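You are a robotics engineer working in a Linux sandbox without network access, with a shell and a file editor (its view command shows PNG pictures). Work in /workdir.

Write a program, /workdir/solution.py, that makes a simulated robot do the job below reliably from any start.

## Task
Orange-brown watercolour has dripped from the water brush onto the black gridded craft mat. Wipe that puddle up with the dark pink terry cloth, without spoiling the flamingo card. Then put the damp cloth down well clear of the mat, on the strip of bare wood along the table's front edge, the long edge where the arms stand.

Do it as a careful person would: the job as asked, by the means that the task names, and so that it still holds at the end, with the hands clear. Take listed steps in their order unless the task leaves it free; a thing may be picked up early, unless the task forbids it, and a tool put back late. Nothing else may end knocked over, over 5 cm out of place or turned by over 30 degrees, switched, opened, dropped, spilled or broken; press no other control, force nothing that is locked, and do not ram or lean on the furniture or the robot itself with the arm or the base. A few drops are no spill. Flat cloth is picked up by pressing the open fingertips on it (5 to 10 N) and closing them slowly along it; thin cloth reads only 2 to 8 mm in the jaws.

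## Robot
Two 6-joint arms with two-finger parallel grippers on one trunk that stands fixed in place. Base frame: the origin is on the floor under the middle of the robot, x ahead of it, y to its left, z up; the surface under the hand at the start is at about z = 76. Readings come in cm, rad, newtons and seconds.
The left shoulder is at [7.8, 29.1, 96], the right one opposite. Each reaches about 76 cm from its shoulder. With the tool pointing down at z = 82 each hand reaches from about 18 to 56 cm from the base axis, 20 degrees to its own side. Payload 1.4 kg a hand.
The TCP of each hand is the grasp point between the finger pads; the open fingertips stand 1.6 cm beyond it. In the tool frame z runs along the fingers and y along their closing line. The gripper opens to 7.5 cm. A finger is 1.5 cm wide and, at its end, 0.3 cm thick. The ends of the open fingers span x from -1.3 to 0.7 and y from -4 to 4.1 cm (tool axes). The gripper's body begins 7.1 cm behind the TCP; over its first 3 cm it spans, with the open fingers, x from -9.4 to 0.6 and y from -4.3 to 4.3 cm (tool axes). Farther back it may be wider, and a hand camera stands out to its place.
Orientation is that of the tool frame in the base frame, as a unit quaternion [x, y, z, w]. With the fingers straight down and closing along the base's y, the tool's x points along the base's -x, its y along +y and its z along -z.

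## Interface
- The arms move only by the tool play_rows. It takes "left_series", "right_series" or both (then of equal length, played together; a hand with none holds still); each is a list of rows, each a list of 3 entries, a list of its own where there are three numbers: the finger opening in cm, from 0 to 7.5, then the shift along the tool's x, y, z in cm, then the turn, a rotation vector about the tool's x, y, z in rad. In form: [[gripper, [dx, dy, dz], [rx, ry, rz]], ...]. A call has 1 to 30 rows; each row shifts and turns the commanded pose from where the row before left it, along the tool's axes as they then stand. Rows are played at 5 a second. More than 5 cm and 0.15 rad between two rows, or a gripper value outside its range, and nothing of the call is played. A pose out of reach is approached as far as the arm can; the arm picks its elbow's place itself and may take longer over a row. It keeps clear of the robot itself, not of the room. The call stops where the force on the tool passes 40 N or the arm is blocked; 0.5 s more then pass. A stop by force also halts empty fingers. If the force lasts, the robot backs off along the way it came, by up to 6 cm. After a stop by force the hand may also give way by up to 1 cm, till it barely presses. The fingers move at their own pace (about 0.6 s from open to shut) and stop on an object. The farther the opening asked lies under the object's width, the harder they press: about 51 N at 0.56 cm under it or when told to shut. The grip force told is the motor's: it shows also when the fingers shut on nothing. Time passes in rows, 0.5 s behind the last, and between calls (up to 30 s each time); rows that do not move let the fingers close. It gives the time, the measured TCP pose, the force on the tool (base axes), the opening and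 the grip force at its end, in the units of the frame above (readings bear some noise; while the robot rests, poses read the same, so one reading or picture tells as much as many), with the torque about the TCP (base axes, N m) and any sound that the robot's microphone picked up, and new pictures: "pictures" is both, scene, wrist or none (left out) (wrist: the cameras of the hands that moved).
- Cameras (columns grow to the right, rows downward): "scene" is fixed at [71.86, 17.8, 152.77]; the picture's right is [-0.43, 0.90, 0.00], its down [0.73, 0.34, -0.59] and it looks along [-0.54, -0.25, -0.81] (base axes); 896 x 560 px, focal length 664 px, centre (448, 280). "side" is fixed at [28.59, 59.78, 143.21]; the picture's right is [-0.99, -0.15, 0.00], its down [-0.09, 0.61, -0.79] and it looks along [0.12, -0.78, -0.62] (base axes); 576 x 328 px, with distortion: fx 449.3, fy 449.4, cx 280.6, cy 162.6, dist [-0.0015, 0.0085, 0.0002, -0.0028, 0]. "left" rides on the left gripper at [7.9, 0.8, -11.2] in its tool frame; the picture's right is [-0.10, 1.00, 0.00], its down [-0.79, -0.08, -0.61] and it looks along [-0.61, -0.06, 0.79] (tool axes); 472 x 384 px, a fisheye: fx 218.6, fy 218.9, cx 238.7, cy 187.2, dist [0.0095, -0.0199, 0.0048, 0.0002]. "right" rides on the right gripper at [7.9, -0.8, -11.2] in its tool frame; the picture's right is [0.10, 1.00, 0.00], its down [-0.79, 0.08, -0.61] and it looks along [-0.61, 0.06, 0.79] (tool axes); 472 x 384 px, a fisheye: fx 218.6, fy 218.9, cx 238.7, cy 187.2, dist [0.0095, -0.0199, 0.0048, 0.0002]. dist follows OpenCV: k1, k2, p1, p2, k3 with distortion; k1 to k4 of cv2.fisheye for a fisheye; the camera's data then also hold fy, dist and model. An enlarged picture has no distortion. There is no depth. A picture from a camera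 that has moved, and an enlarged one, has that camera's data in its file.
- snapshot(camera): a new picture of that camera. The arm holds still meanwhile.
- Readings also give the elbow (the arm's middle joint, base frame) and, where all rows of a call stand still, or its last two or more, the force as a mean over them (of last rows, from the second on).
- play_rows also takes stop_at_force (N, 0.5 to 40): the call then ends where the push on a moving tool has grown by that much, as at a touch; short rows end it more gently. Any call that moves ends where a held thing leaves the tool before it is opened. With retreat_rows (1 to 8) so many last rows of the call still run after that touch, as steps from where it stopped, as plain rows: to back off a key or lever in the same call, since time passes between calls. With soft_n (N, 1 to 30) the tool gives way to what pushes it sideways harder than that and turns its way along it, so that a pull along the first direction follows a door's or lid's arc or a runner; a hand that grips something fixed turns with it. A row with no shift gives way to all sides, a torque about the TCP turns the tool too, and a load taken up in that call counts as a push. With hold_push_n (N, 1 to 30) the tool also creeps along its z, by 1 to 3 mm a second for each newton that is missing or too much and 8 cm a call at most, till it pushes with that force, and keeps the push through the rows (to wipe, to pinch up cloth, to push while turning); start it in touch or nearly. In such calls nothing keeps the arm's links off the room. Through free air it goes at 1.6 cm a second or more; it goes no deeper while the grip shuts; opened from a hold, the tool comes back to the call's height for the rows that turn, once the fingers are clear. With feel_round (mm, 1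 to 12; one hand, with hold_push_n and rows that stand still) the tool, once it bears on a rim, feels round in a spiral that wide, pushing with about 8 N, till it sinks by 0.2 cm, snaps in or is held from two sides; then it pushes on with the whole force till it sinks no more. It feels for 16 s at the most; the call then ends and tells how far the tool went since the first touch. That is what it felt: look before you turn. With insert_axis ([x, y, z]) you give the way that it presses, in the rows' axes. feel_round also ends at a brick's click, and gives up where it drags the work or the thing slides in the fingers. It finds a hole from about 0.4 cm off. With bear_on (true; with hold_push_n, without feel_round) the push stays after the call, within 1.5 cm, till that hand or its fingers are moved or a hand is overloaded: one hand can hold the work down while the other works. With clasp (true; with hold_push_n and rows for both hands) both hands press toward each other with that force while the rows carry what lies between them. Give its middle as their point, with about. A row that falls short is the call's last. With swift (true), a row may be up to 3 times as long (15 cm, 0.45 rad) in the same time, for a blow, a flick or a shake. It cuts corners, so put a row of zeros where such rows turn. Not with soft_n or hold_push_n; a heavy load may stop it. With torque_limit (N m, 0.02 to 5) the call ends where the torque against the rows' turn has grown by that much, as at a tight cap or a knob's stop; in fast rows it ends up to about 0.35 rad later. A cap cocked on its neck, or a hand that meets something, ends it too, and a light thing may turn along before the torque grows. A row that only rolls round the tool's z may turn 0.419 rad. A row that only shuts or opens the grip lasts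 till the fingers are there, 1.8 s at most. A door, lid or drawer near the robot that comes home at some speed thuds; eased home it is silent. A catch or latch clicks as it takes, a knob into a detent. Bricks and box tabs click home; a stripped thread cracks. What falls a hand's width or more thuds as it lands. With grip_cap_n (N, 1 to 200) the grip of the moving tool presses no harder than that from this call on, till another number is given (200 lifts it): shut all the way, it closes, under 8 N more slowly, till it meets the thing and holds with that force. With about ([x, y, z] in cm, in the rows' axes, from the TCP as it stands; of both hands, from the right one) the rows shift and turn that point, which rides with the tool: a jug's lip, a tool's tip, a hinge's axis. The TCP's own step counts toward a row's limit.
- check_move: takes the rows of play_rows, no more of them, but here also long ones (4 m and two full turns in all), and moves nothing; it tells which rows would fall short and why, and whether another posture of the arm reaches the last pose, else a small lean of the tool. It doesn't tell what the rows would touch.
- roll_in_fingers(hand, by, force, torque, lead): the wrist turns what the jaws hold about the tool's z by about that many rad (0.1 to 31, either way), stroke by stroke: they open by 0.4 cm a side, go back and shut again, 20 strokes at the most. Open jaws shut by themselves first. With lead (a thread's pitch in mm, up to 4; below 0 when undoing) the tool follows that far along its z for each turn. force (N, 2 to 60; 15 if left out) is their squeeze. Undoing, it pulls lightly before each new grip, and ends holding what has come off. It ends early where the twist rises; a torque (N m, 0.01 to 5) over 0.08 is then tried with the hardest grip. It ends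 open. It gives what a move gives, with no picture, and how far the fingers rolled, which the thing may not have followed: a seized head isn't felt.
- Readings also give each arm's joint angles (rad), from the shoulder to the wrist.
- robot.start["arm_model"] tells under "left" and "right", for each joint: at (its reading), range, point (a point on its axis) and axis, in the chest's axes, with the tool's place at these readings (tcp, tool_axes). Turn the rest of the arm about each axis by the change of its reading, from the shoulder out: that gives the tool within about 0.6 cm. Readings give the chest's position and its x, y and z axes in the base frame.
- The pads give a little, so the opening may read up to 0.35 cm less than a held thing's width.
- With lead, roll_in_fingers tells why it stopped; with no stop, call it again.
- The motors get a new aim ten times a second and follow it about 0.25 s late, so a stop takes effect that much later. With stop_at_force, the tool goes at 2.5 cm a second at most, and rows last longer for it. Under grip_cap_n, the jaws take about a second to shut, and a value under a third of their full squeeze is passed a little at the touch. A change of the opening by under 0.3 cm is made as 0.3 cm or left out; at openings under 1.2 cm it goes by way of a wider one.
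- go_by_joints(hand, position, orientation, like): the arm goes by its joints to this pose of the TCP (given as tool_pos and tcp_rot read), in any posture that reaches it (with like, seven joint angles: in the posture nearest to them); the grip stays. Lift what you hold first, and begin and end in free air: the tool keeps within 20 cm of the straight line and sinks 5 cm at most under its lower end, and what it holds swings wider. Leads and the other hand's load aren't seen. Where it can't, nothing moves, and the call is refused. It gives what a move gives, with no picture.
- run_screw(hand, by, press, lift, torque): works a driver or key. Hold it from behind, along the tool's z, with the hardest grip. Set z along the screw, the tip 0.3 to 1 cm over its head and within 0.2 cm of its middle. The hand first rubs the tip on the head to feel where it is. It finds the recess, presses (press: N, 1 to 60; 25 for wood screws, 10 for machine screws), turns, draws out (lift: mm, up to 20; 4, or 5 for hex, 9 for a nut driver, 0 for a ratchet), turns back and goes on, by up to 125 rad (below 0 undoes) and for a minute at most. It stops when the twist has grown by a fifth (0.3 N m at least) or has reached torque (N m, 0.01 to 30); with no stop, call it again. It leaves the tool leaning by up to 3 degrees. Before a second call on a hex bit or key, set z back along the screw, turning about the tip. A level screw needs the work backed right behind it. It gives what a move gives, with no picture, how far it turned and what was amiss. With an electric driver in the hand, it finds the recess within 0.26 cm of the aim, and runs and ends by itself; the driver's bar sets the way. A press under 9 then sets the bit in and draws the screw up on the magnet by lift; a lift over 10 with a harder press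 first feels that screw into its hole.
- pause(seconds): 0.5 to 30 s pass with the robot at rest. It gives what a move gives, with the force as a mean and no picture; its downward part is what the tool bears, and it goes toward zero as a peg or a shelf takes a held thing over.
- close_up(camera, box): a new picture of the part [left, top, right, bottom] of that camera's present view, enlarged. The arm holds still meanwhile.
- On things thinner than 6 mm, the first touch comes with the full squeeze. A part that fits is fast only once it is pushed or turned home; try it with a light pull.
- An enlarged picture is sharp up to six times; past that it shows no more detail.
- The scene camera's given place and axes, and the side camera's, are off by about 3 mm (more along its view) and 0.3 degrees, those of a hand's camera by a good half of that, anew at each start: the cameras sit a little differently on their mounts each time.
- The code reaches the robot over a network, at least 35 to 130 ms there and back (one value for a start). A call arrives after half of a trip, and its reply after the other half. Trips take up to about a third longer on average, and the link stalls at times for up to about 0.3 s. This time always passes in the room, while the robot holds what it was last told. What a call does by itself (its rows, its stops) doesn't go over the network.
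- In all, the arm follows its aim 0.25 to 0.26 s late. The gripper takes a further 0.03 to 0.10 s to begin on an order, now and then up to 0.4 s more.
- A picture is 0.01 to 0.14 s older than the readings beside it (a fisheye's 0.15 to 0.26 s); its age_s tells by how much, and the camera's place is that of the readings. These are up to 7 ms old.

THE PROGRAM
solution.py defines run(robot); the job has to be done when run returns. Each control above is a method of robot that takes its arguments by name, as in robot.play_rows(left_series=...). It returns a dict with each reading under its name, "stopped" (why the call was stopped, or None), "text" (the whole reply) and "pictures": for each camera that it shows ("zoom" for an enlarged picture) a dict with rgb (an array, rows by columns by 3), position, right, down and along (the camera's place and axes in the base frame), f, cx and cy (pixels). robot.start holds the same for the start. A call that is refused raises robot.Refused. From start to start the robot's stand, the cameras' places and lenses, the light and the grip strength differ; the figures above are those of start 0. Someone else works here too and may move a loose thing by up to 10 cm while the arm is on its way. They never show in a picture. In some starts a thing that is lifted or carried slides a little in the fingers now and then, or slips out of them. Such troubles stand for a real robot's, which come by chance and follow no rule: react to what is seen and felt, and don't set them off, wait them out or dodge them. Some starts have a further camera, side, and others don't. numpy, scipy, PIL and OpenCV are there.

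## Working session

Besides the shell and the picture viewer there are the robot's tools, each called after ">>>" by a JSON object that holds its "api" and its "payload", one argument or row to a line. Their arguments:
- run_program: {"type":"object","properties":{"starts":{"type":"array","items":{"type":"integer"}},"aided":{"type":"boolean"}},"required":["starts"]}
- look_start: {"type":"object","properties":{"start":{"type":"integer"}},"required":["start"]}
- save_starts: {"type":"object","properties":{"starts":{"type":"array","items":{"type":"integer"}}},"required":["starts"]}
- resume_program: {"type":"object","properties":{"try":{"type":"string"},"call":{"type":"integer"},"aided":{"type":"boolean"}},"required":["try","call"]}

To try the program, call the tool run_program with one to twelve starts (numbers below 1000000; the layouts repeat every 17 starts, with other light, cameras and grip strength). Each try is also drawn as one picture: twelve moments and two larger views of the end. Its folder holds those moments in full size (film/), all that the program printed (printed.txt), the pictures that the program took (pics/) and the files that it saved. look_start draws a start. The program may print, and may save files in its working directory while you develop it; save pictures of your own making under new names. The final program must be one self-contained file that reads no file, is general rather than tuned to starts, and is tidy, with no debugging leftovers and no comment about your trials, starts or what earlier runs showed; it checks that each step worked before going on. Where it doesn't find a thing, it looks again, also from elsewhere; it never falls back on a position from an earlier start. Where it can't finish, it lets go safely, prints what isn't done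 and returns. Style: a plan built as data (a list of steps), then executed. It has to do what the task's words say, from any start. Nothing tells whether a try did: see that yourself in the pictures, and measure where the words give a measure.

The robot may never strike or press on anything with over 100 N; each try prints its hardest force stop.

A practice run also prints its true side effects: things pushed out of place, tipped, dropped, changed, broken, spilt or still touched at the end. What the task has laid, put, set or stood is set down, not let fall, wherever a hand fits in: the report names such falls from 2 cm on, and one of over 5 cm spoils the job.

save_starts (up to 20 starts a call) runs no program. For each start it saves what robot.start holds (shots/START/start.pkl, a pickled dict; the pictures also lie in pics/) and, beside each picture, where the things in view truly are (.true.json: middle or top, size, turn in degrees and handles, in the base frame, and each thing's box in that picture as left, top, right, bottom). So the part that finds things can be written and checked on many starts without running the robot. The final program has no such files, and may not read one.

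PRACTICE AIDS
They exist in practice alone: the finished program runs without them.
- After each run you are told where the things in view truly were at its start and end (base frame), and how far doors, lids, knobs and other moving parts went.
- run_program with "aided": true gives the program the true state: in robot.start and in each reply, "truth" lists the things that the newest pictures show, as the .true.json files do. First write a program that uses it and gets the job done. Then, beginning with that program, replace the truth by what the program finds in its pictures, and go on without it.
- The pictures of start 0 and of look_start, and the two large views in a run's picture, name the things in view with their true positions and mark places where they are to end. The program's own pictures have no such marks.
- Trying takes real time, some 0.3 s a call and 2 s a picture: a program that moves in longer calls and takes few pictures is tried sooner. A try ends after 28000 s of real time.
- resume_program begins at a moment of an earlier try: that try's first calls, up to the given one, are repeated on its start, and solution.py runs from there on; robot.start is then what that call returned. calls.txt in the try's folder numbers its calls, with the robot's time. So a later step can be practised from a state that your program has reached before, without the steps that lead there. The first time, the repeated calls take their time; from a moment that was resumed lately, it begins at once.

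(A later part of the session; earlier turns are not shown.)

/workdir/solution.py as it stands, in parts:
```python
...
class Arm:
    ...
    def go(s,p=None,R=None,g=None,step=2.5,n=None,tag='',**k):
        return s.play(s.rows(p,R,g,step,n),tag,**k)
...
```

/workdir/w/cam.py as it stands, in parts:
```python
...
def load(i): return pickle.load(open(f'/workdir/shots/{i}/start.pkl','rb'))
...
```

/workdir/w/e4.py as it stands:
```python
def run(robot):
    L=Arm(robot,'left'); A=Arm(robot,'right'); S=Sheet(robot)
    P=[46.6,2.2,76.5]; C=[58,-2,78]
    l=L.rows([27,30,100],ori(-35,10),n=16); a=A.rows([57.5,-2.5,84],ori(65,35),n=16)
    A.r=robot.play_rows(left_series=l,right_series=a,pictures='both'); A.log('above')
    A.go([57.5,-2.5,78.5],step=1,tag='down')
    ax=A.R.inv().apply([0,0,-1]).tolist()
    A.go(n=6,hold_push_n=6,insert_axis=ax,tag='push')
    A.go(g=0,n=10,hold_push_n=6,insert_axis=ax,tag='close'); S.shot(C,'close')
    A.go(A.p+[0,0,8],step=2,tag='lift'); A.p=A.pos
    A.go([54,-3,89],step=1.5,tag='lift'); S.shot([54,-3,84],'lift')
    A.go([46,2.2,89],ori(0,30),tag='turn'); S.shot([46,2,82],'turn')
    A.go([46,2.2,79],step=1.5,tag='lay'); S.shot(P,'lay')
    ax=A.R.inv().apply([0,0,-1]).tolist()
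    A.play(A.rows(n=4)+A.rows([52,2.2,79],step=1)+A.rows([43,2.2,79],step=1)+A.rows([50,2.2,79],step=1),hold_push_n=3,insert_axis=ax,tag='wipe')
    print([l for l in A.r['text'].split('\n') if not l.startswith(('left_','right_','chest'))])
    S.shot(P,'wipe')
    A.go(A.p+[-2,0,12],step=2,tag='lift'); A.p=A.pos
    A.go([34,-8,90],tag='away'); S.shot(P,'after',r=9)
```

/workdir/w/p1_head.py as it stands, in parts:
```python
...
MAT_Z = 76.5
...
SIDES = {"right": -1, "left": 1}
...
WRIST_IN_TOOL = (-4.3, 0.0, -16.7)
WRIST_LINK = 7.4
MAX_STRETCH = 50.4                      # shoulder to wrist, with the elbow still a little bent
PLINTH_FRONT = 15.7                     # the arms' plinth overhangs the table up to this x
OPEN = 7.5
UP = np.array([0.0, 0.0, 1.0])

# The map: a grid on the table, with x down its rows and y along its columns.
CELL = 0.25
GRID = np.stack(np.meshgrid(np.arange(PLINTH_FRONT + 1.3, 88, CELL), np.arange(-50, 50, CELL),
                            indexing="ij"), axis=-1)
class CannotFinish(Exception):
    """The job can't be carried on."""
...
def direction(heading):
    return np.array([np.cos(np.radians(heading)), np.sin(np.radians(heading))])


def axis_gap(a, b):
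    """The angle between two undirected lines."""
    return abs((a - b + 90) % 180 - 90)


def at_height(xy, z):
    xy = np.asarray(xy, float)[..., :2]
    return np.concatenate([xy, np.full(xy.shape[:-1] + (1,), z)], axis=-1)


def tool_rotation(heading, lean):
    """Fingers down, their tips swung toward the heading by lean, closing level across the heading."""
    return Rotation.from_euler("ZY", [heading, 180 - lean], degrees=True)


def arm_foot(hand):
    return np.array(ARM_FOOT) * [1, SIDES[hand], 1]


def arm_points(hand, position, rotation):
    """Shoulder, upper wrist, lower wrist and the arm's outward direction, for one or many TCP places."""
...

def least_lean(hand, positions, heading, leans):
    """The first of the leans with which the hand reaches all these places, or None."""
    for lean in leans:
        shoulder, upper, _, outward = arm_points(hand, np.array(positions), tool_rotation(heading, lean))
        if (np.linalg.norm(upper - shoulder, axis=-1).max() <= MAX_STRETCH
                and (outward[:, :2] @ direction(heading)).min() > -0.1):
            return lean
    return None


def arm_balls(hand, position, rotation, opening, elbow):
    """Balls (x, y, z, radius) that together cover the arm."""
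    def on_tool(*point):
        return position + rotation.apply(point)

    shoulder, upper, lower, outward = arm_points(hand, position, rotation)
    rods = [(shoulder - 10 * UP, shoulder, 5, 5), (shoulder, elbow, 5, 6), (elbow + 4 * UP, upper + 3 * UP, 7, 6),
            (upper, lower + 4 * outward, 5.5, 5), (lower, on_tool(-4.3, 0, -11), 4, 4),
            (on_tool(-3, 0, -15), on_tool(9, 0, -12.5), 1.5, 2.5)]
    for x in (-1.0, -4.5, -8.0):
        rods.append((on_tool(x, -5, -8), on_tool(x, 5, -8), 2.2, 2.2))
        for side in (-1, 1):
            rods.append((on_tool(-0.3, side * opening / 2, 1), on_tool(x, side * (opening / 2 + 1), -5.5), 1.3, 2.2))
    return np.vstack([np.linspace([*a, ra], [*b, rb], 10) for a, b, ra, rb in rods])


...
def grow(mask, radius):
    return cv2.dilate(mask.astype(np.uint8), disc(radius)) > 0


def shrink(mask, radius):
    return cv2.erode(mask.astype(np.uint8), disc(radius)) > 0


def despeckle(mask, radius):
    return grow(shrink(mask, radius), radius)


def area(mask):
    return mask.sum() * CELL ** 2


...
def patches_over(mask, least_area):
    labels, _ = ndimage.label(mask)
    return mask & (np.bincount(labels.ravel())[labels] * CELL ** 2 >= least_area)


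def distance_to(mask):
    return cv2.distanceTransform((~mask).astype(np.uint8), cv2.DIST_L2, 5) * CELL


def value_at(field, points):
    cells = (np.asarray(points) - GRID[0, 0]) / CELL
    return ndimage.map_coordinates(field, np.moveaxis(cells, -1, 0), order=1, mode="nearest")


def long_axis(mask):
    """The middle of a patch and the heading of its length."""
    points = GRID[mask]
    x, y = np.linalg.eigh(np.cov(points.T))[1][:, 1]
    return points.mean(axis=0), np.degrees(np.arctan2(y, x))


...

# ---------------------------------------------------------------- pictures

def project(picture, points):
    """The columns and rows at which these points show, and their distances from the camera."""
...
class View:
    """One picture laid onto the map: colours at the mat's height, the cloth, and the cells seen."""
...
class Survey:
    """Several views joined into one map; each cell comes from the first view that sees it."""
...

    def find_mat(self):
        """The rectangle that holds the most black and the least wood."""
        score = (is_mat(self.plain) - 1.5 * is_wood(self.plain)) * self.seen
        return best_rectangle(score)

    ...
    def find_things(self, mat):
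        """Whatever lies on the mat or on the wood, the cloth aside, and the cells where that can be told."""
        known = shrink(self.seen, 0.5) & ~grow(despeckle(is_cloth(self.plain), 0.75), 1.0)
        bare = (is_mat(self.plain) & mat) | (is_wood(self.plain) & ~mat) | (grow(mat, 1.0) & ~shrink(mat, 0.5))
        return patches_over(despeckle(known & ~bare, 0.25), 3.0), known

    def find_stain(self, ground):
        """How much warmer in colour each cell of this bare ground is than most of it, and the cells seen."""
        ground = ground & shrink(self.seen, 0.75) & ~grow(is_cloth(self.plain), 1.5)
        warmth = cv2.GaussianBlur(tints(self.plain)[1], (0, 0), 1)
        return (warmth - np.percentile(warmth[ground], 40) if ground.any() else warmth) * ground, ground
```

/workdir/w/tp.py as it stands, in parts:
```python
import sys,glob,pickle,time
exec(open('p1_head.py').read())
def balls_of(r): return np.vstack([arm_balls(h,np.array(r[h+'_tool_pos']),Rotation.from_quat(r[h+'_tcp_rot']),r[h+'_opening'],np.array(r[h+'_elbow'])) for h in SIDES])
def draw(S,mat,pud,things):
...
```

View /workdir/w/t.png

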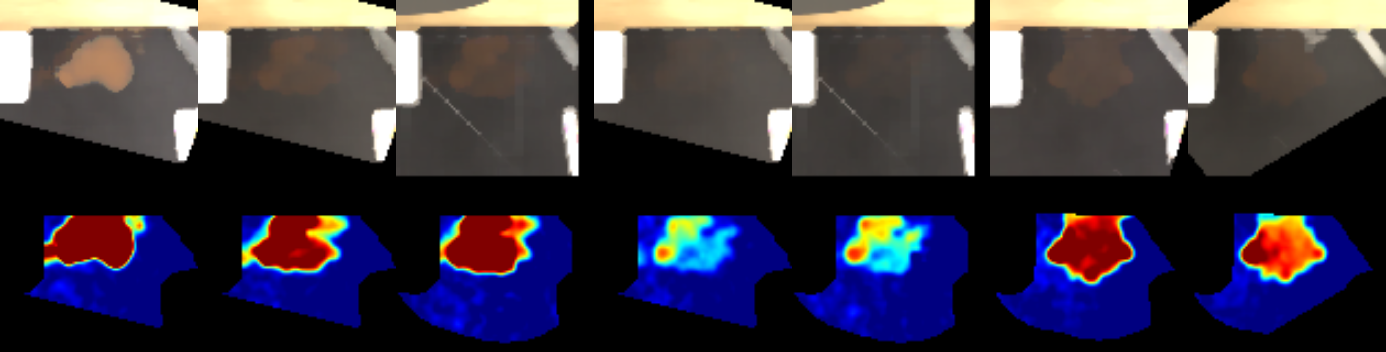

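```bash
cd /workdir/w; cat > p2_body.py <<'E'


# ---------------------------------------------------------------- the robot

class Arm:
    """One arm, with the pose and the finger opening that it was last told."""

    def __init__(self, rig, hand):
        self.rig, self.hand = rig, hand
        self.grip = min(self.opening, OPEN)
        self.trust_readings()

    @property
    def position(self):
        return np.array(self.rig.reading[self.hand + "_tool_pos"], float)

    @property
    def rotation(self):
        return Rotation.from_quat(self.rig.reading[self.hand + "_tcp_rot"])

    @property
    def opening(self):
        return self.rig.reading[self.hand + "_opening"]

    @property
    def holding(self):
        return self.grip == 0 and self.opening > 0.15

    def trust_readings(self):
        self.aim, self.aim_rotation = self.position, self.rotation

    def balls(self):
        elbow = np.array(self.rig.reading[self.hand + "_elbow"], float)
        return arm_balls(self.hand, self.position, self.rotation, self.opening, elbow)

    def rows(self, to=None, rotation=None, grip=None, speed=14.0, seconds=0.2):
        """Rows that go straight to this pose and opening; they become the arm's aim."""
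        to = self.aim if to is None else np.array(to, float)
        rotation = self.aim_rotation if rotation is None else rotation
        grip = self.grip if grip is None else grip
        shift, turn = to - self.aim, (self.aim_rotation.inv() * rotation).as_rotvec()
        count = int(np.ceil(5 * max(seconds, np.linalg.norm(shift) / speed, np.linalg.norm(turn) / 0.6)))
        rows = [[float(self.grip + (grip - self.grip) * ((i + 1) / count)),
                 (self.aim_rotation * Rotation.from_rotvec(turn * i / count)).inv().apply(shift / count).tolist(),
                 (turn / count).tolist()] for i in range(count)]
        rows[-1][0] = float(grip)
        self.aim, self.aim_rotation, self.grip = to, rotation, grip
        return rows

    def play(self, rows, push=None):
        """Play rows, pressing straight down with a push in newtons if one is given."""
        options = {}
        if push:
            options = {"hold_push_n": push, "insert_axis": self.aim_rotation.inv().apply(-UP).tolist()}
        return self.rig.play({self.hand: rows}, **options)

    def move(self, to, rotation=None, speed=14.0):
        """Go through free air, and see that the hand gets there."""
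        rotation = self.aim_rotation if rotation is None else rotation
        held = self.holding
        for _ in range(2):
            ran = self.play(self.rows(to, rotation, speed=speed))
            arrived = ran and np.linalg.norm(self.position - to) < 3.0
            if not arrived:
                self.trust_readings()
            if held and not self.holding:
                raise ClothLost
            if arrived:
                return
        raise CannotFinish(f"the {self.hand} hand does not get to {np.round(to)}")

    def rise(self):
        """Come off the table. Pressing has sunk the aim by an unknown depth, so it is read anew in the air."""
        for _ in range(3):
            inward = (arm_foot(self.hand) - self.position) * [1, 1, 0]
            far = np.linalg.norm(inward) > 45
            self.play(self.rows(self.aim + 8 * UP + 0.02 * far * inward, speed=10))
            self.trust_readings()
            if self.position[2] > MAT_Z + 4:
                break
        self.aim = self.aim + RISING_LAG * UP


class Rig:
    """The two arms and the cameras."""

    def __init__(self, robot):
        self.robot, self.reading = robot, robot.start
        self.arms = {hand: Arm(self, hand) for hand in SIDES}
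        self.cameras = [name for name in ("scene", "side", *SIDES) if name in robot.start["pictures"]]

    def play(self, rows, **options):
        """Play rows of one hand or both; False if they were cut short."""
        for first in range(0, max(map(len, rows.values())), 30):
            series = {hand + "_series": part[first:first + 30] for hand, part in rows.items()}
            self.reading = self.robot.play_rows(**series, **options)
            if self.reading["stopped"]:
                return False
        return True

    def go_to_lookout(self, lookout):
        """Raise the empty hands out of the fixed cameras' way, with their own cameras on the table."""
        (x, y, z), heading, lean = lookout
        goals = {hand: (np.array([x, side * y, z]), tool_rotation(side * heading, lean))
                 for hand, side in SIDES.items() if not self.arms[hand].holding}
        rows = {hand: self.arms[hand].rows(*goal, grip=OPEN, speed=20) for hand, goal in goals.items()
                if np.linalg.norm(self.arms[hand].position - goal[0]) > 2.5}
        if rows:
            count = max(map(len, rows.values()))
            still = [OPEN, [0, 0, 0], [0, 0, 0]]
            self.play({hand: part + [still] * (count - len(part)) for hand, part in rows.items()})
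            for hand in rows:
                self.arms[hand].trust_readings()

    def balls(self):
        return np.vstack([arm.balls() for arm in self.arms.values()])

    def picture(self, camera):
        return self.robot.snapshot(camera=camera)["pictures"][camera]

    def survey(self, without=None):
        return Survey({name: View(self.picture(name), self.balls()) for name in self.cameras if name != without})

    def close_view(self, picture, camera, region):
        """An enlarged view of a region of the map, or None if the picture doesn't hold it."""
        columns, rows, _ = project(picture, at_height(GRID[region], MAT_Z))
        height, width = picture["rgb"].shape[:2]
        box = np.clip([columns.min(), rows.min(), columns.max(), rows.max()], 0, [width, height] * 2).astype(int)
        if (box[2:] - box[:2]).min() < 20:
            return None
        return View(self.robot.close_up(camera=camera, box=box.tolist())["pictures"]["zoom"], self.balls())


# ---------------------------------------------------------------- choices

Pinch = namedtuple("Pinch", "hand place heading lean")
Lane = namedtuple("Lane", "middle heading lean along across")
Spot = namedtuple("Spot", "place heading lean")


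def choose_pinch(cloth, things):
    """Where to pinch: in the middle and across the width, which gathers the cloth into a long, narrow pad."""
    middle, axis = long_axis(cloth)
    places = GRID[::2, ::2][cloth[::2, ::2]]
    depth, free = distance_to(~cloth), distance_to(things)
    off_middle = abs((places - middle) @ direction(axis + 90)) + 0.6 * abs((places - middle) @ direction(axis))
    best_cost, best = np.inf, None
    for heading in range(-120, 121, 5):
        tips = [places + side * OPEN / 2 * direction(heading + 90) for side in (-1, 1)]
        cost = off_middle + 0.15 * off_middle ** 2 + 0.06 * axis_gap(heading, axis)
        cost += sum(3 * np.maximum(0, 1.2 - value_at(depth, tip)) + 4 * (value_at(free, tip) < 1) for tip in tips)
        for hand in SIDES:
            for lean in range(12, 45, 4):
                rotation = tool_rotation(heading, lean)
                total = cost + 0.03 * lean + 0.4 * max(0, lean - 36)
                total[~in_reach(hand, at_height(places, HOVER_Z), rotation)] = np.inf
                if total.min() < best_cost:
                    best_cost, best = total.min(), Pinch(hand, places[np.argmin(total)], heading, lean)
    return best


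def choose_lane(hand, paint, mat, things):
    """The line through the paint along which the pad has most room, and how far the strokes go."""
    middle = GRID[paint].mean(axis=0)
    offsets = GRID[things] - middle
    on_mat = distance_to(~mat)
    best_score, best = -np.inf, None
    for heading in range(-90, 91, 3):
        ahead, left = direction(heading), direction(heading + 90)
        steps = np.arange(-STROKE, STROKE + 0.1, 0.5)
        steps = steps[value_at(on_mat, middle + steps[:, None] * ahead) > 1.0]
        if len(steps) < 2:
            continue
        along = np.array([steps.min(), steps.max()])
        beside = offsets[abs(offsets @ ahead - along.mean()) < np.ptp(along) / 2 + PAD_HALF_LENGTH] @ left
        room = np.array([beside[beside < 0].max(initial=-12), beside[beside >= 0].min(initial=12)])
        play = room + (PAD_HALF_WIDTH + LANE_MARGIN) * np.array([1, -1])
        across = np.clip([-SWEEP, SWEEP], *play) if play[0] < play[1] else np.full(2, play.mean())
        corners = [middle + a * ahead + b * left for a in along for b in across]
        lean = least_lean(hand, [*at_height(corners, MAT_Z + 5), at_height(middle, CARRY_Z)], heading)
        if lean is not None:
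            score = np.ptp(room) / 2 - 0.5 * abs(room.mean()) - 0.02 * lean - 0.02 * abs(heading)
            if score > best_score:
                best_score, best = score, Lane(middle, heading, lean, along, across)
    return best


def choose_spot(hand, mat, wood):
    """Where the cloth can lie lengthwise on the bare wood between the arms' plinth and the mat."""
    mat_middle, axis = long_axis(mat)
    heading = -SIDES[hand] * 90 + (axis % 180 - 90)
    from_mat, room = distance_to(mat), distance_to(~wood)
    places = GRID[::2, ::4].reshape(-1, 2)
    places = places[(places[:, 0] > PLINTH_FRONT + HAND_ROOM) & (places[:, 0] < GRID[mat][:, 0].min())]
    spine = places[:, None] + np.linspace(-1, 1, 7)[:, None] * (PAD_HALF_LENGTH - 3) * direction(heading)
    cost = (abs(value_at(from_mat, spine).min(axis=1) - SPOT_FROM_MAT) + 0.05 * abs(places[:, 1] - mat_middle[1])
            + 2 * np.maximum(0, 9 - value_at(room, spine).min(axis=1)))
    for place in places[np.argsort(cost)[:300]]:
        lean = least_lean(hand, [at_height(place, CARRY_Z), at_height(place, TOUCH_Z)], heading)
        if lean is not None:
            return Spot(place, heading, lean)
    return None


# ---------------------------------------------------------------- the job

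class Job:
    """What is known of the table, and the steps of the job with their checks."""

    def __init__(self, robot):
        self.rig = Rig(robot)
        self.arm = None
        self.latest = None
        self.mat, self.puddle, self.paint, self.things, self.wood = np.zeros((5,) + GRID.shape[:2], bool)

    def look(self, without=None):
        """Survey the table and bring what is known of the things on it up to date."""
        self.latest = self.rig.survey(without)
        if self.mat.any():
            self.note_things()
        return self.latest

    def note_things(self):
        things, known = self.latest.find_things(self.mat)
        self.things = np.where(known, things, self.things) & ~grow(self.puddle, 2.0)
        self.wood = (self.wood | known) & ~self.mat & ~self.things

    def search(self, found):
        """Survey from one lookout after another until one shows what is sought."""
        for lookout in LOOKOUTS:
            self.rig.go_to_lookout(lookout)
            if found(self.look()):
                return True
        return False

    def find_cloth(self):
        if not self.search(lambda survey: area(survey.cloth) > 60):
            raise CannotFinish("the cloth is nowhere to be seen")
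        return self.latest.cloth

    def find_puddle(self):
        def found(survey):
            mat = survey.find_mat()
            puddle = survey.find_puddle(mat)
            if area(mat) < 600 or area(puddle) < 3:
                return False
            self.mat, self.puddle, self.paint = mat, puddle, puddle
            self.note_things()
            return True

        self.search(found)

    def puddle_is_found(self):
        return self.puddle.any()

    def pick_up(self):
        pinch = choose_pinch(self.find_cloth(), self.things)
        if pinch is None:
            raise CannotFinish("the cloth is out of reach")
        self.arm = arm = self.rig.arms[pinch.hand]
        before = self.latest
        arm.move(at_height(pinch.place, HOVER_Z), tool_rotation(pinch.heading, pinch.lean), speed=18)
        if self.look(without=arm.hand).cloth_moved_since(before):
            print("The cloth has been moved; looking again.")
            arm.rise()
            return
        arm.play(arm.rows(at_height(pinch.place, TOUCH_Z), speed=6))
        _, wrist, _, outward = arm_points(arm.hand, arm.aim, arm.aim_rotation)
        give = WRIST_GIVE * ((arm.aim - wrist) @ outward) * outward
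        arm.play(arm.rows(arm.aim - 0.5 * give, seconds=1.6) + arm.rows(arm.aim - 0.5 * give, grip=0, seconds=3.0)
                 + arm.rows(seconds=0.8), push=PINCH_PUSH)
        arm.rise()
        if arm.holding:
            lifted = at_height(arm.aim, CARRY_Z)
            for _ in range(8):
                if not in_reach(arm.hand, lifted, arm.aim_rotation):
                    lifted = lifted - outward
            arm.move(lifted, speed=8)

    def cloth_is_held(self):
        return self.arm is not None and self.arm.holding

    def wipe(self):
        arm = self.arm
        self.look(without=arm.hand)
        lane = choose_lane(arm.hand, self.paint, self.mat, self.things)
        if lane is None:
            raise CannotFinish("the puddle is out of reach")
        ahead, left = at_height(direction(lane.heading), 0), at_height(direction(lane.heading + 90), 0)
        middle = at_height(lane.middle, TOUCH_Z)
        (back, forth), (right_line, left_line), centre_line = lane.along, lane.across, lane.across.mean()

        arm.move(at_height(middle + centre_line * left, CARRY_Z), tool_rotation(lane.heading, lane.lean))
        arm.play(arm.rows(middle + centre_line * left + UP, speed=7) + arm.rows(seconds=SOAK_SECONDS))
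        arm.play(arm.rows(seconds=1.4), push=WIPE_PUSH)
        strokes = [(forth, centre_line), (back, right_line), (forth, right_line), (back, left_line),
                   (forth, left_line), (back, centre_line), (forth / 2, centre_line)]
        for end, line in strokes:
            if not arm.holding:
                break
            sideways = (line - (arm.position - middle) @ left) * left
            onward = (end - (arm.aim - middle) @ ahead) * ahead
            rows = arm.rows(arm.aim + sideways + 0.3 * onward, speed=6) + arm.rows(arm.aim + 0.7 * onward, speed=6)
            if not arm.play(rows, push=WIPE_PUSH):
                break
        arm.rise()
        if not arm.holding:
            raise ClothLost
        arm.move(at_height(middle + centre_line * left, CARRY_Z), tool_rotation(lane.heading, lane.lean), speed=10)
        self.carry_to_wood()

    def carry_to_wood(self):
        """Bring the cloth over its place, off the mat before it is turned, so that it passes over no card."""
        arm = self.arm
        spot = choose_spot(arm.hand, self.mat, self.wood)
        if spot is None:
            raise CannotFinish("no bare wood is in reach")
        off_mat = GRID[self.mat][:, 0].min() - 6
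        if arm.aim[0] > off_mat:
            arm.move([off_mat, arm.aim[1], CARRY_Z])
        if np.linalg.norm(arm.aim[:2] - spot.place) > 1.5:
            arm.move(at_height(spot.place, CARRY_Z), tool_rotation(spot.heading, spot.lean))

    def mat_is_clean(self):
        region = grow(self.puddle, 8.0)
        ground = region & shrink(self.mat, 1.25) & ~grow(self.things, 1.5)
        for camera in self.rig.cameras:
            view = None if camera == self.arm.hand else self.rig.close_view(self.rig.picture(camera), camera, region)
            if view is None:
                continue
            stain, seen = Survey({"close-up": view}).find_stain(ground)
            if area(seen & self.puddle) > 0.8 * area(self.puddle):
                left_over = patches_over(stain > STAIN_WARMTH, 2.0)
                if left_over.any():
                    self.paint = left_over
                return not left_over.any()
        return False

    def put_down(self):
        self.look(without=self.arm.hand)
        self.carry_to_wood()
        self.lay_down_here()

    def lay_down_here(self):
        arm = self.arm
        arm.play(arm.rows(at_height(arm.aim, TOUCH_Z), speed=7))
        arm.play(arm.rows(seconds=1.0), push=SET_DOWN_PUSH)
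        arm.play(arm.rows(arm.aim + UP, grip=RELEASE_OPENING, seconds=1.2) + arm.rows(seconds=0.4))
        arm.rise()
        arm.move(at_height(arm.aim, CARRY_Z + 2))

    def cloth_is_put_away(self):
        cloth = self.find_cloth()
        in_front = GRID[cloth][:, 0].max() < GRID[self.mat][:, 0].min()
        return in_front and distance_to(self.mat)[cloth].min() > CLEAR_OF_MAT

    def let_go(self):
        """Set down whatever is still held and take the hands away."""
        if self.cloth_is_held():
            self.lay_down_here()
        elif self.arm is not None and self.arm.position[2] < HOVER_Z:
            self.arm.rise()
        self.rig.go_to_lookout(LOOKOUTS[0])


# ---------------------------------------------------------------- the plan

Step = namedtuple("Step", "name action check tries needs vital")

PICK_UP = Step("pick up the cloth", Job.pick_up, Job.cloth_is_held, tries=7, needs=None, vital=True)
PLAN = [
    Step("find the puddle on the mat", Job.find_puddle, Job.puddle_is_found, tries=2, needs=None, vital=True),
    PICK_UP,
    Step("wipe up the puddle", Job.wipe, Job.mat_is_clean, tries=2, needs=PICK_UP, vital=False),
    Step("put the cloth on the bare wood", Job.put_down, Job.cloth_is_put_away, tries=3, needs=PICK_UP, vital=True),
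]


def carry_out(step, job):
    """Do a step until its check passes, first doing again the step that it needs where that no longer holds."""
    for _ in range(step.tries):
        if step.needs and not step.needs.check(job) and not carry_out(step.needs, job):
            raise CannotFinish(f"could not {step.needs.name}")
        try:
            step.action(job)
        except ClothLost:
            print("The cloth slipped out of the fingers.")
            continue
        if step.check(job):
            return True
    return False


def run(robot):
    job = Job(robot)
    undone = list(PLAN)
    try:
        for step in PLAN:
            if carry_out(step, job):
                undone.remove(step)
            elif step.vital:
                break
    except (CannotFinish, robot.Refused) as trouble:
        print("Stopped:", trouble)
    try:
        job.let_go()
    except (CannotFinish, robot.Refused) as trouble:
        print("The hands could not be taken clear:", trouble)
    print("Not done: " + "; ".join(step.name for step in undone) if undone else "Done.")
E
python3 - <<'E'
s=open('p1_head.py').read()
a=s.index('def least_lean'); b=s.index('def arm_balls')
s=s[:a]+'''def in_reach(hand, positions, rotation):
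    """Whether the hand gets there without a stretched elbow or a wrung wrist, and clear of the plinth."""
    shoulder, upper, _, outward = arm_points(hand, positions, rotation)
    ahead = np.cross(rotation.apply([0, 1, 0]), UP)
    return ((np.linalg.norm(upper - shoulder, axis=-1) <= MAX_STRETCH) & (outward @ ahead > -0.1)
            & (positions[..., 0] > PLINTH_FRONT + HAND_ROOM - 0.5)
            & (positions[..., 0] + rotation.apply(CAMERA_IN_TOOL)[0] > PLINTH_FRONT + 4))


def least_lean(hand, positions, heading):
    """The least lean with which the hand reaches all these places, or None."""
    return next((lean for lean in range(16, 41, 2)
                 if in_reach(hand, np.array(positions), tool_rotation(heading, lean)).all()), None)


'''+s[b:]
s=s.replace('''WRIST_LINK = 7.4
''','''CAMERA_IN_TOOL = (7.9, 0.0, -11.2)
WRIST_LINK = 7.4
WRIST_GIVE = 0.2                        # outward slide of pressed fingertips per cm that they lie beyond the wrist
RISING_LAG = 0.7                        # a hand that has moved up rests this far under its aim
''')
s=s.replace('''OPEN = 7.5
''','''HAND_ROOM = 7.5                         # from the TCP to the plinth
OPEN = 7.5
''')
s=s.replace('''# The map: a grid''','''# The work. Heights are the TCP's; a lookout is the left hand's place, heading and lean, mirrored for the right.
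LOOKOUTS = [((26, 26, 110), -30, 32), ((36, 18, 108), -10, 35), ((24, 36, 106), 0, 15)]
TOUCH_Z = MAT_Z + 2.0
HOVER_Z = MAT_Z + 6.5
CARRY_Z = MAT_Z + 14.0
PINCH_PUSH, WIPE_PUSH, SET_DOWN_PUSH = 5, 3, 2
RELEASE_OPENING = 4.5
PAD_HALF_LENGTH, PAD_HALF_WIDTH = 13.0, 5.0
STROKE, SWEEP = 7.0, 2.0                # how far the strokes go along the lane and across it, to either side
LANE_MARGIN = 1.5
SOAK_SECONDS = 1.6
STAIN_WARMTH = 0.02
SPOT_FROM_MAT = 15.0                    # of the cloth's middle
CLEAR_OF_MAT = 4.0                      # of its nearest edge

# The map: a grid''')
s=s.replace('''    def find_mat(self):''','''    def cloth_moved_since(self, earlier):
        """Whether any camera shows the cloth elsewhere than it did."""
        for camera, view in self.views.items():
            old = earlier.views[camera]
            changed = (view.cloth ^ old.cloth) & view.seen & old.seen & grow(earlier.cloth, 10.0)
            if area(despeckle(changed, 0.5)) > 15:
                return True
        return False

    def find_mat(self):''')
open('p1_head.py','w').write(s)
E
cat > dbg.py <<'E'


# ======== practice-only logging
import pickle
np.set_printoptions(precision=1, suppress=True, linewidth=200)
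_run = run
_log = open('log.txt', 'w')
def _say(*a): print(*a, file=_log, flush=True)
def _wrap(name):
    f = globals()[name]
    def g(*a):
        r = f(*a); _say(name, r); return r
    globals()[name] = g
for _n in ('choose_pinch', 'choose_lane', 'choose_spot'): _wrap(_n)
_fs = Survey.find_stain
def _fs2(self, ground):
    w, g = _fs(self, ground)
    _say('stain max %.3f' % w.max(), [float(round(area(w > t), 1)) for t in (.01, .02, .03, .05, .1)], 'seen', area(g))
    return w, g
Survey.find_stain = _fs2
_nt = Job.note_things; _maps = []
def _nt2(self):
    _nt(self); im = np.clip(self.latest.rgb, 0, 255).astype('u1').copy()
    for m, c in ((self.mat, (0, 255, 255)), (self.paint, (255, 255, 0)), (self.latest.cloth, (0, 255, 0)), (self.things, (0, 0, 255))):
        cv2.drawContours(im, cv2.findContours(m.astype('u1'), cv2.RETR_LIST, cv2.CHAIN_APPROX_NONE)[0], -1, c, 1)
    cv2.putText(im, '%.0f' % self.rig.reading['t'], (4, 18), 0, .6, (255, 0, 0), 2)
    _maps.append(im); ims = _maps + [im * 0] * (-len(_maps) % 4)
    cv2.imwrite('maps.jpg', np.vstack([np.hstack(ims[i:i + 4]) for i in range(0, len(ims), 4)])[:, :, ::-1])
Job.note_things = _nt2
class _Spy:
    def __init__(s, robot): s._r = robot
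    def __getattr__(s, n): return getattr(s._r, n)
    def play_rows(s, **k):
        h = 'right' if 'right_series' in k else 'left'
        r = s._r.play_rows(**k, **({'pictures': 'scene'} if 'truth' in s._r.start else {}))
        extra = [l for l in r['text'].split('\n') if not l.startswith(('left', 'right', 'chest', 't:'))]
        _say(f"{r['t']:.1f} {h[0]} n={len(k[h+'_series'])} push={k.get('hold_push_n')} pos={r[h+'_tool_pos']} F={r[h+'_wrist_force']} op={r[h+'_opening']} gf={r[h+'_grasp_force']}", r['stopped'] or '', str(extra)[:200] if extra else '')
        for t in r.get('truth') or []:
            if t['name'] == 'terry cloth':
                c = np.array(t['corners'] + t['own_corners']); _say('      cloth', t['centre'], 'lo', c.min(0), 'hi', c.max(0), t['lies_open']); break
        return r
def run(robot): _run(_Spy(robot))
E
cat > mk.sh <<'E'
#!/bin/bash
cd /workdir/w; cat p1_head.py p2_body.py "$@" > ../solution.py; cat p1_head.py p2_body.py > sol.py
E
chmod +x mk.sh; ./mk.sh dbg.py
cat > tc.py <<'E'
from tp import balls_of,glob,pickle,time
from sol import *
np.set_printoptions(precision=1, suppress=True, linewidth=200)
for f in sorted(glob.glob('../runs/006*/looks.pkl')):
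    _,r,r2=pickle.load(open(f,'rb')); b=balls_of(r)
    S=Survey({c:View(r['pictures'][c],b) for c in ('scene','side','right','left')})
    mat=S.find_mat(); pud=S.find_puddle(mat); th,known=S.find_things(mat); th&=~grow(pud,2)
    t=time.process_time(); p=choose_pinch(S.cloth,th); t1=time.process_time(); l=choose_lane(p.hand,pud,mat,th); t2=time.process_time(); s=choose_spot(p.hand,mat,known&~mat&~th)
    S2=Survey({c:View(r2['pictures'][c],balls_of(r2)) for c in ('scene','side','left')})
    print(f[17:19],*p,'|',*l,'|',s.place,round(s.heading),s.lean,'t %.2f %.2f'%(t1-t,t2-t1),S2.cloth_moved_since(S),[float(area(despeckle((v.cloth^S.views[c].cloth)&v.seen&S.views[c].seen,.5))) for c,v in S2.views.items()])
E
OMP_NUM_THREADS=1 python3 tc.py
```

```text
Traceback (most recent call last):
  File "/workdir/w/tc.py", line 9, in <module>
    S2=Survey({c:View(r2['pictures'][c],balls_of(r2)) for c in ('scene','side','left')})
                      ~~~~~~~~~~~~~~^^^
KeyError: 'left'
```

```bash
cd /workdir/w; sed -i "s/for c in ('scene','side','left')})/for c in ('scene','side')})/" tc.py; OMP_NUM_THREADS=1 python3 tc.py
```

```text
17 right [54.  -1.5] 85 32 | [41.6  2.4] 0 20 [-3.5  7. ] [-1.4  1.1] | [23.5  8. ] 89 16 t 0.18 0.03 False [0.0, 0.0]
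18 right [54.5 -6.5] 85 24 | [41.8 -2.5] -3 16 [-3.5  7. ] [-1.4  1.8] | [23.5  3. ] 90 16 t 0.19 0.03 False [0.0, 0.0]
19 right [59.5 -2. ] 60 36 | [46.6  1.8] 0 30 [-3.5  7. ] [-1.5  1.5] | [27.  7.] 90 16 t 0.19 0.05 False [0.0, 0.0]
20 right [53.5 -2.5] 85 28 | [41.   1.5] 0 18 [-3.5  7. ] [-1.   1.8] | [23.5  7. ] 90 16 t 0.18 0.03 False [0.0, 0.0]
21 right [54.5 -6.5] 85 24 | [41.7 -2.7] 0 16 [-3.  7.] [-1.3  1.9] | [23.5  3. ] 91 16 t 0.18 0.03 False [0.0, 0.0]
22 right [59.5 -2. ] 60 36 | [47.1  2.2] 0 32 [-3.5  7. ] [-1.4  1.6] | [27.5  8. ] 89 16 t 0.18 0.06 False [0.0, 0.0]
23 right [54.5 -1.5] 85 32 | [42.1  2.3] 3 20 [-3.  7.] [-1.4  1.1] | [23.5  8. ] 91 16 t 0.20 0.04 False [0.0, 0.0]
24 right [54. -7.] 85 24 | [41.4 -3.1] 3 16 [-3.  7.] [-1.   0.7] | [23.5  3. ] 90 16 t 0.18 0.03 False [0.0, 0.0]
```

>>> {"api": "run_program", "payload": {
  "starts": [17,18,19],
  "aided": true
}}

```text
start 17: the program ran to its end; ended at 71 s after 49 calls; force stops 0; side effects: none; picture: runs/007_start17/film.png
truly, at the start (base frame, cm): terry cloth middle [54.4, -1.8, 77.2], its own corners [[55.6, 7.7, 76.8], [52.9, -6.9, 76.8], [53.1, -15.2, 77.2], [50.5, 5.9, 78.1]], 52% lying open; table front strip top [22.5, 8.0, 76.0], turned -90.0 degrees; blank white card middle [41.7, -11.6, 76.5], its own corners [[37.5, -17.2, 76.5], [45.7, -17.3, 76.5], [45.9, -6.0, 76.5], [37.7, -5.9, 76.5]], 100% lying open; water brush middle [41.4, 13.1, 77.2], turned 147.0 degrees; sponge middle [43.0, -27.5, 77.6]; brush head middle [47.0, 17.2, 77.2], turned 151.0 degrees; pen cap middle [44.6, 25.0, 77.1], turned -103.0 degrees; pen cap middle [45.6, 26.1, 77.1], turned 74.0 degrees; pen cap middle [43.6, 29.6, 77.1], turned -105.0 degrees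; pen cap middle [46.0, 27.5, 77.1], turned -95.0 degrees; flamingo card middle [51.9, 15.2, 76.5], its own corners [[45.7, 18.5, 76.5], [46.8, 10.4, 76.5], [58.0, 11.9, 76.5], [56.9, 20.0, 76.5]], 100% lying open; ink mixing dish middle [55.5, -23.5, 77.3], turned -90.0 degrees; melon brush pen middle [49.9, 23.6, 77.0], turned -103.0 degrees; glass craft mat middle [55.0, 7.9, 76.2], turned -90.0 degrees; rosehip brush pen middle [51.0, 24.7, 77.0], turned 74.0 degrees; harbour brush pen middle [48.9, 28.0, 77.0], turned -105.0 degrees
truly, at the end (base frame, cm): terry cloth middle [24.2, 7.8, 77.9], its own corners [[24.7, 16.5, 76.3], [24.0, 4.7, 77.6], [23.0, 0.5, 76.4], [19.6, 14.1, 78.5]], 29% lying open; table front strip top [22.5, 8.0, 76.0], turned -90.0 degrees; sponge middle [43.0, -27.5, 77.6]; pen cap middle [43.6, 29.6, 77.1], turned -105.0 degrees; pen cap middle [44.6, 25.0, 77.1], turned -103.0 degrees; pen cap middle [45.6, 26.1, 77.1], turned 74.0 degrees; pen cap middle [46.0, 27.5, 77.1], turned -95.0 degrees; water brush middle [41.4, 13.1, 77.2], turned 147.0 degrees; blank white card middle [42.3, -12.0, 76.5], its own corners [[37.3, -16.9, 76.5], [45.4, -18.2, 76.5], [47.3, -7.1, 76.5], [39.2, -5.7, 76.5]], 100% lying open; brush head middle [47.0, 17.2, 77.2], turned 151.0 degrees; harbour brush pen middle [48.9, 28.0, 77.0], turned -105.0 degrees; melon brush pen middle [49.9, 23.6, 77.0], turned -103.0 degrees; lagoon brush pen middle [50.6, 28.8, 77.0], turned 72.0 degrees; blue card middle [43.5, 43.5, 76.0], its own corners [[37.6, 47.2, 76.0], [38.1, 39.0, 76.0], [49.4, 39.8, 76.0], [48.9, 48.0, 76.0]], 100% lying open; rosehip brush pen middle [51.0, 24.7, 77.0], turned 74.0 degrees; foxglove brush pen middle [51.3, 26.0, 77.0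], turned -95.0 degrees
Done.

start 18: the program ran to its end; ended at 105 s after 68 calls; force stops 0; side effects: none; picture: runs/007_start18/film.png
truly, at the start (base frame, cm): terry cloth middle [54.4, -6.8, 77.2], its own corners [[55.6, 2.7, 76.8], [52.9, -11.9, 76.8], [53.1, -20.2, 77.2], [50.4, 0.9, 78.1]], 52% lying open; table front strip top [22.5, 3.0, 76.0], turned -90.0 degrees; water brush middle [41.4, 8.1, 77.2], turned 147.0 degrees; blank white card middle [41.7, -16.6, 76.5], its own corners [[37.5, -22.2, 76.5], [45.7, -22.3, 76.5], [45.9, -11.0, 76.5], [37.7, -10.9, 76.5]], 100% lying open; brush head middle [47.0, 12.2, 77.2], turned 151.0 degrees; pen cap middle [44.6, 20.0, 77.1], turned -103.0 degrees; pen cap middle [45.6, 21.1, 77.1], turned 74.0 degrees; pen cap middle [43.6, 24.6, 77.1], turned -105.0 degrees; sponge middle [43.0, -32.5, 77.6]; pen cap middle [46.0, 22.5, 77.1], turned -95.0 degrees; flamingo card middle [51.9, 10.2, 76.5], its own corners [[45.7, 13.5, 76.5], [46.8, 5.4, 76.5], [58.0, 6.9, 76.5], [56.9, 15.0, 76.5]], 100% lying open; pen cap middle [45.3, 25.4, 77.1], turned 72.0 degrees; melon brush pen middle [49.9, 18.6, 77.0], turned -103.0 degrees; harbour brush pen middle [48.9, 23.0, 77.0], turned -105.0 degrees; rosehip brush pen middle [50.9, 19.7, 77.0], turned 74.0 degrees; foxglove brush pen middle [51.3, 21.0, 77.0], turned -95.0 degrees
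truly, at the end (base frame, cm): terry cloth middle [24.7, 3.6, 78.0], its own corners [[20.5, 13.2, 76.4], [23.7, 3.2, 76.3], [19.9, -1.5, 76.3], [21.1, 9.7, 78.1]], 28% lying open; table front strip top [22.5, 3.0, 76.0], turned -90.0 degrees; sponge middle [43.0, -32.5, 77.6]; pen cap middle [43.6, 24.6, 77.1], turned -105.0 degrees; blank white card middle [41.7, -16.6, 76.5], its own corners [[37.5, -22.2, 76.5], [45.7, -22.3, 76.5], [45.9, -11.0, 76.5], [37.7, -10.9, 76.5]], 100% lying open; pen cap middle [45.3, 25.4, 77.1], turned 72.0 degrees; pen cap middle [44.6, 20.0, 77.1], turned -103.0 degrees; pen cap middle [45.6, 21.1, 77.1], turned 74.0 degrees; pen cap middle [46.0, 22.5, 77.1], turned -95.0 degrees; water brush middle [41.1, 8.5, 77.2], turned 124.0 degrees; blue card middle [43.5, 38.5, 76.0], its own corners [[37.6, 42.2, 76.0], [38.1, 34.0, 76.0], [49.4, 34.8, 76.0], [48.9, 43.0, 76.0]], 100% lying open; harbour brush pen middle [48.9, 23.0, 77.0], turned -105.0 degrees; brush head middle [46.9, 12.2, 77.2], turned 124.0 degrees; lagoon brush pen middle [50.6, 23.8, 77.0], turned 72.0 degrees; melon brush pen middle [49.9, 18.6, 77.0], turned -103.0 degrees; rosehip brush pen middle [50.9, 19.7, 77.0], turned 74.0 degrees
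Done.

start 19: the program ran to its end; ended at 70 s after 49 calls; force stops 0; side effects: none; picture: runs/007_start19/film.png
truly, at the start (base frame, cm): terry cloth middle [59.4, -1.8, 77.2], its own corners [[60.6, 7.7, 76.8], [57.9, -6.9, 76.8], [58.1, -15.2, 77.2], [55.5, 5.9, 78.1]], 52% lying open; table front strip top [27.5, 8.0, 76.0], turned -90.0 degrees; water brush middle [46.4, 13.1, 77.2], turned 147.0 degrees; pen cap middle [49.6, 25.0, 77.1], turned -103.0 degrees; brush head middle [52.0, 17.2, 77.2], turned 151.0 degrees; pen cap middle [48.6, 29.6, 77.1], turned -105.0 degrees; pen cap middle [50.6, 26.1, 77.1], turned 74.0 degrees; pen cap middle [51.0, 27.5, 77.1], turned -95.0 degrees; pen cap middle [50.3, 30.4, 77.1], turned 72.0 degrees; melon brush pen middle [54.9, 23.6, 77.0], turned -103.0 degrees; harbour brush pen middle [53.9, 28.0, 77.0], turned -105.0 degrees; rosehip brush pen middle [56.0, 24.7, 77.0], turned 74.0 degrees; flamingo card middle [56.9, 15.2, 76.5], its own corners [[50.7, 18.5, 76.5], [51.8, 10.3, 76.5], [63.0, 11.9, 76.5], [61.9, 20.0, 76.5]], 100% lying open; foxglove brush pen middle [56.3, 26.0, 77.0], turned -95.0 degrees; lagoon brush pen middle [55.6, 28.7, 77.0], turned 72.0 degrees; blank white card middle [46.7, -11.6, 76.5], its own corners [[42.5, -17.2, 76.5], [50.7, -17.3, 76.5], [50.9, -6.0, 76.5], [42.7, -5.9, 76.5]], 100% lying open
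truly, at the end (base frame, cm): terry cloth middle [26.9, 5.8, 77.9], its own corners [[23.9, 12.0, 76.3], [23.4, 0.4, 76.3], [24.7, -3.0, 76.8], [23.2, 6.3, 78.0]], 30% lying open; table front strip top [27.5, 8.0, 76.0], turned -90.0 degrees; sponge middle [48.0, -27.5, 77.6]; pen cap middle [48.6, 29.6, 77.1], turned -105.0 degrees; pen cap middle [49.6, 25.0, 77.1], turned -103.0 degrees; water brush middle [46.4, 13.1, 77.2], turned 147.0 degrees; blank white card middle [46.7, -11.6, 76.5], its own corners [[42.5, -17.2, 76.5], [50.7, -17.3, 76.5], [50.9, -6.0, 76.5], [42.7, -5.9, 76.5]], 100% lying open; pen cap middle [50.6, 26.1, 77.1], turned 74.0 degrees; pen cap middle [50.3, 30.4, 77.1], turned 72.0 degrees; pen cap middle [51.0, 27.5, 77.1], turned -95.0 degrees; brush head middle [52.0, 17.2, 77.2], turned 151.0 degrees; harbour brush pen middle [53.9, 28.0, 77.0], turned -105.0 degrees; blue card middle [48.5, 43.5, 76.0], its own corners [[42.6, 47.2, 76.0], [43.1, 39.0, 76.0], [54.4, 39.8, 76.0], [53.9, 48.0, 76.0]], 100% lying open; melon brush pen middle [54.9, 23.6, 77.0], turned -103.0 degrees
truly, parts that move: heat tool switch slides from 0 (shut) to 8 (open) mm: 0 at the start, 0 to 0 on the way, 0 at the end
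Done.
```

```bash
cd /workdir; cut -c1-170 runs/007_start17/log.txt
```

```text
2.0 r n=7 push=None pos=[26.11, -25.95, 109.83] F=[0.0, 2.3, -1.3] op=7.49 gf=0.1  
      cloth [54.4, -1.8, 77.2] lo [ 48.2 -15.4  76.8] hi [61.6  8.4 78.1] 0.52
choose_pinch Pinch(hand='right', place=array([54. , -1.5]), heading=85, lean=32)
7.1 r n=13 push=None pos=[54.09, -1.52, 83.93] F=[-13.0, -5.7, -0.2] op=7.49 gf=0.0  
      cloth [54.4, -1.8, 77.2] lo [ 48.2 -15.4  76.8] hi [61.6  8.4 78.1] 0.52
9.1 r n=4 push=None pos=[54.29, -1.41, 79.82] F=[-0.3, -0.6, 2.6] op=7.49 gf=0.1  
      cloth [54.4, -1.8, 77.2] lo [ 48.2 -15.4  76.8] hi [61.6  8.4 78.1] 0.52
20.5 r n=27 push=5 pos=[54.61, -0.44, 78.86] F=[3.9, 0.6, 8.5] op=0.86 gf=21.6  
      cloth [55.0, -0.7, 77.5] lo [ 51.5 -13.9  76.8] hi [61.8  8.7 77.7] 0.41
22.1 r n=5 push=None pos=[51.85, -2.42, 82.09] F=[2.8, 0.6, -1.4] op=0.86 gf=21.4  
      cloth [52.5, -2.7, 78.8] lo [ 47.2 -14.8  76.8] hi [58.7  6.2 79.1] 0.34
23.7 r n=5 push=None pos=[51.92, -2.4, 90.15] F=[-1.8, -0.4, -1.7] op=0.86 gf=21.0  
      cloth [52.0, -2.1, 85.8] lo [ 46.6 -10.5  79.7] hi [57.2  5.9 86.9] 0.24
choose_lane Lane(middle=array([41.6,  2.4]), heading=0, lean=20, along=array([-3.5,  7. ]), across=array([-1.4,  1.1]))
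27.5 r n=13 push=None pos=[41.52, 2.25, 90.85] F=[-6.5, -6.8, -2.3] op=0.86 gf=21.3  
      cloth [41.7, 1.7, 86.4] lo [34.7 -2.1 80.8] hi [49.4  7.3 86.7] 0.21
31.3 r n=16 push=None pos=[41.97, 2.57, 80.42] F=[0.3, 0.8, 1.4] op=0.86 gf=20.6  
      cloth [41.9, 1.6, 78.1] lo [31.9 -3.6 76.4] hi [50.1  7.4 78.7] 0.32
33.4 r n=7 push=3 pos=[42.1, 2.71, 79.19] F=[-1.0, -0.5, 3.3] op=0.86 gf=20.8  
      cloth [42.1, 1.6, 77.9] lo [31.9 -3.6 76.3] hi [50.3  7.5 78.9] 0.33
35.4 r n=7 push=3 pos=[49.1, 2.53, 79.07] F=[-8.4, -5.8, 3.9] op=0.86 gf=20.8  
      cloth [48.6, 1.3, 77.7] lo [37.2 -5.3 76.8] hi [57.5  7.3 79. ] 0.37
38.0 r n=10 push=3 pos=[42.47, 2.34, 78.79] F=[7.4, 3.5, 5.6] op=0.86 gf=20.7  
      cloth [42.9, 0.9, 77.6] lo [31.5 -6.6 76.3] hi [52.1  6.9 78.8] 0.38
40.7 r n=10 push=3 pos=[49.6, 0.3, 78.83] F=[-10.2, -5.6, 5.8] op=0.86 gf=20.9  
      cloth [49.2, -0.5, 77.7] lo [37.4 -7.1 76.8] hi [58.3  5.3 78.9] 0.38
43.5 r n=11 push=3 pos=[42.09, 4.02, 78.81] F=[5.1, 2.6, 6.2] op=0.86 gf=21.4  
      cloth [42.5, 2.4, 77.6] lo [31.3 -5.4 76.3] hi [51.7  8.5 78.8] 0.38
46.1 r n=10 push=3 pos=[49.5, 2.88, 78.92] F=[-8.2, -4.1, 5.6] op=0.86 gf=21.3  
      cloth [49.1, 1.9, 77.6] lo [37.4 -5.  76.8] hi [58.2  7.8 78.9] 0.38
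48.7 r n=10 push=3 pos=[42.53, 3.09, 78.77] F=[4.2, 2.0, 8.5] op=0.86 gf=21.3  
      cloth [42.9, 1.7, 77.6] lo [31.5 -5.8 76.4] hi [52.5  7.7 78.8] 0.38
50.7 r n=7 push=3 pos=[46.33, 1.94, 78.83] F=[-5.8, -3.1, 8.3] op=0.86 gf=20.8  
      cloth [46.0, 1.1, 77.6] lo [34.2 -5.7 76.7] hi [55.3  7.  78.9] 0.38
52.3 r n=5 push=None pos=[44.07, -0.52, 82.91] F=[-4.2, -2.5, -2.4] op=0.86 gf=20.2  
      cloth [43.9, -0.9, 79.3] lo [33.3 -5.3 76.3] hi [55.9  4.  79.5] 0.31
53.7 r n=4 push=None pos=[41.84, 2.21, 89.87] F=[-3.1, -4.6, -2.9] op=0.86 gf=21.0  
      cloth [42.1, 1.9, 85.5] lo [34.6 -0.5 79.7] hi [52.5  7.5 85.8] 0.22
choose_spot Spot(place=array([23.5,  8. ]), heading=np.float64(88.99737379600609), lean=16)
55.1 r n=4 push=None pos=[31.25, 2.54, 90.21] F=[5.9, 6.9, 1.3] op=0.86 gf=21.1  
      cloth [31.5, 2.2, 85.7] lo [24.2 -0.6 80. ] hi [40.4  7.5 86.2] 0.23
58.3 r n=13 push=None pos=[24.04, 7.9, 90.55] F=[-3.5, -6.1, -1.9] op=0.86 gf=20.7  
      cloth [24.2, 7.8, 85.8] lo [18.2  0.  80.4] hi [26.4 17.9 86. ] 0.22
stain max 0.023 [6.8, 0.4, 0.0, 0.0, 0.0] seen 196.1875
choose_spot Spot(place=array([23.5,  8. ]), heading=np.float64(88.99737379600609), lean=16)
61.5 r n=9 push=None pos=[24.36, 8.47, 79.46] F=[-0.2, -0.8, 3.1] op=0.86 gf=20.6  
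      cloth [24.6, 8.1, 77.7] lo [19.6 -0.6 76.3] hi [29.3 16.9 78.6] 0.26
63.3 r n=5 push=2 pos=[24.36, 8.5, 79.33] F=[-0.7, -0.3, 5.2] op=0.86 gf=20.3  
      cloth [24.6, 8.1, 77.7] lo [19.6 -0.6 76.3] hi [29.3 16.9 78.7] 0.26
65.5 r n=8 push=None pos=[24.17, 8.27, 79.21] F=[-1.0, -2.5, 0.3] op=4.52 gf=0.0  
      cloth [24.2, 7.9, 77.7] lo [19.3  0.5 76.3] hi [29.8 17.3 78.5] 0.29
66.9 r n=4 push=None pos=[23.88, 7.79, 86.3] F=[0.1, -1.2, -3.6] op=4.52 gf=0.1  
      cloth [24.2, 7.8, 77.9] lo [19.3  0.5 76.3] hi [29.9 16.5 78.9] 0.29
67.9 r n=2 push=None pos=[23.94, 7.8, 91.81] F=[-1.6, -4.1, -3.5] op=4.52 gf=0.0  
      cloth [24.2, 7.8, 77.9] lo [19.3  0.5 76.3] hi [29.9 16.5 78.9] 0.29
70.5 r n=10 push=None pos=[26.06, -26.07, 109.28] F=[-1.4, 1.2, -3.9] op=7.49 gf=0.2  
      cloth [24.2, 7.8, 77.9] lo [19.3  0.5 76.3] hi [29.9 16.5 78.9] 0.29
```

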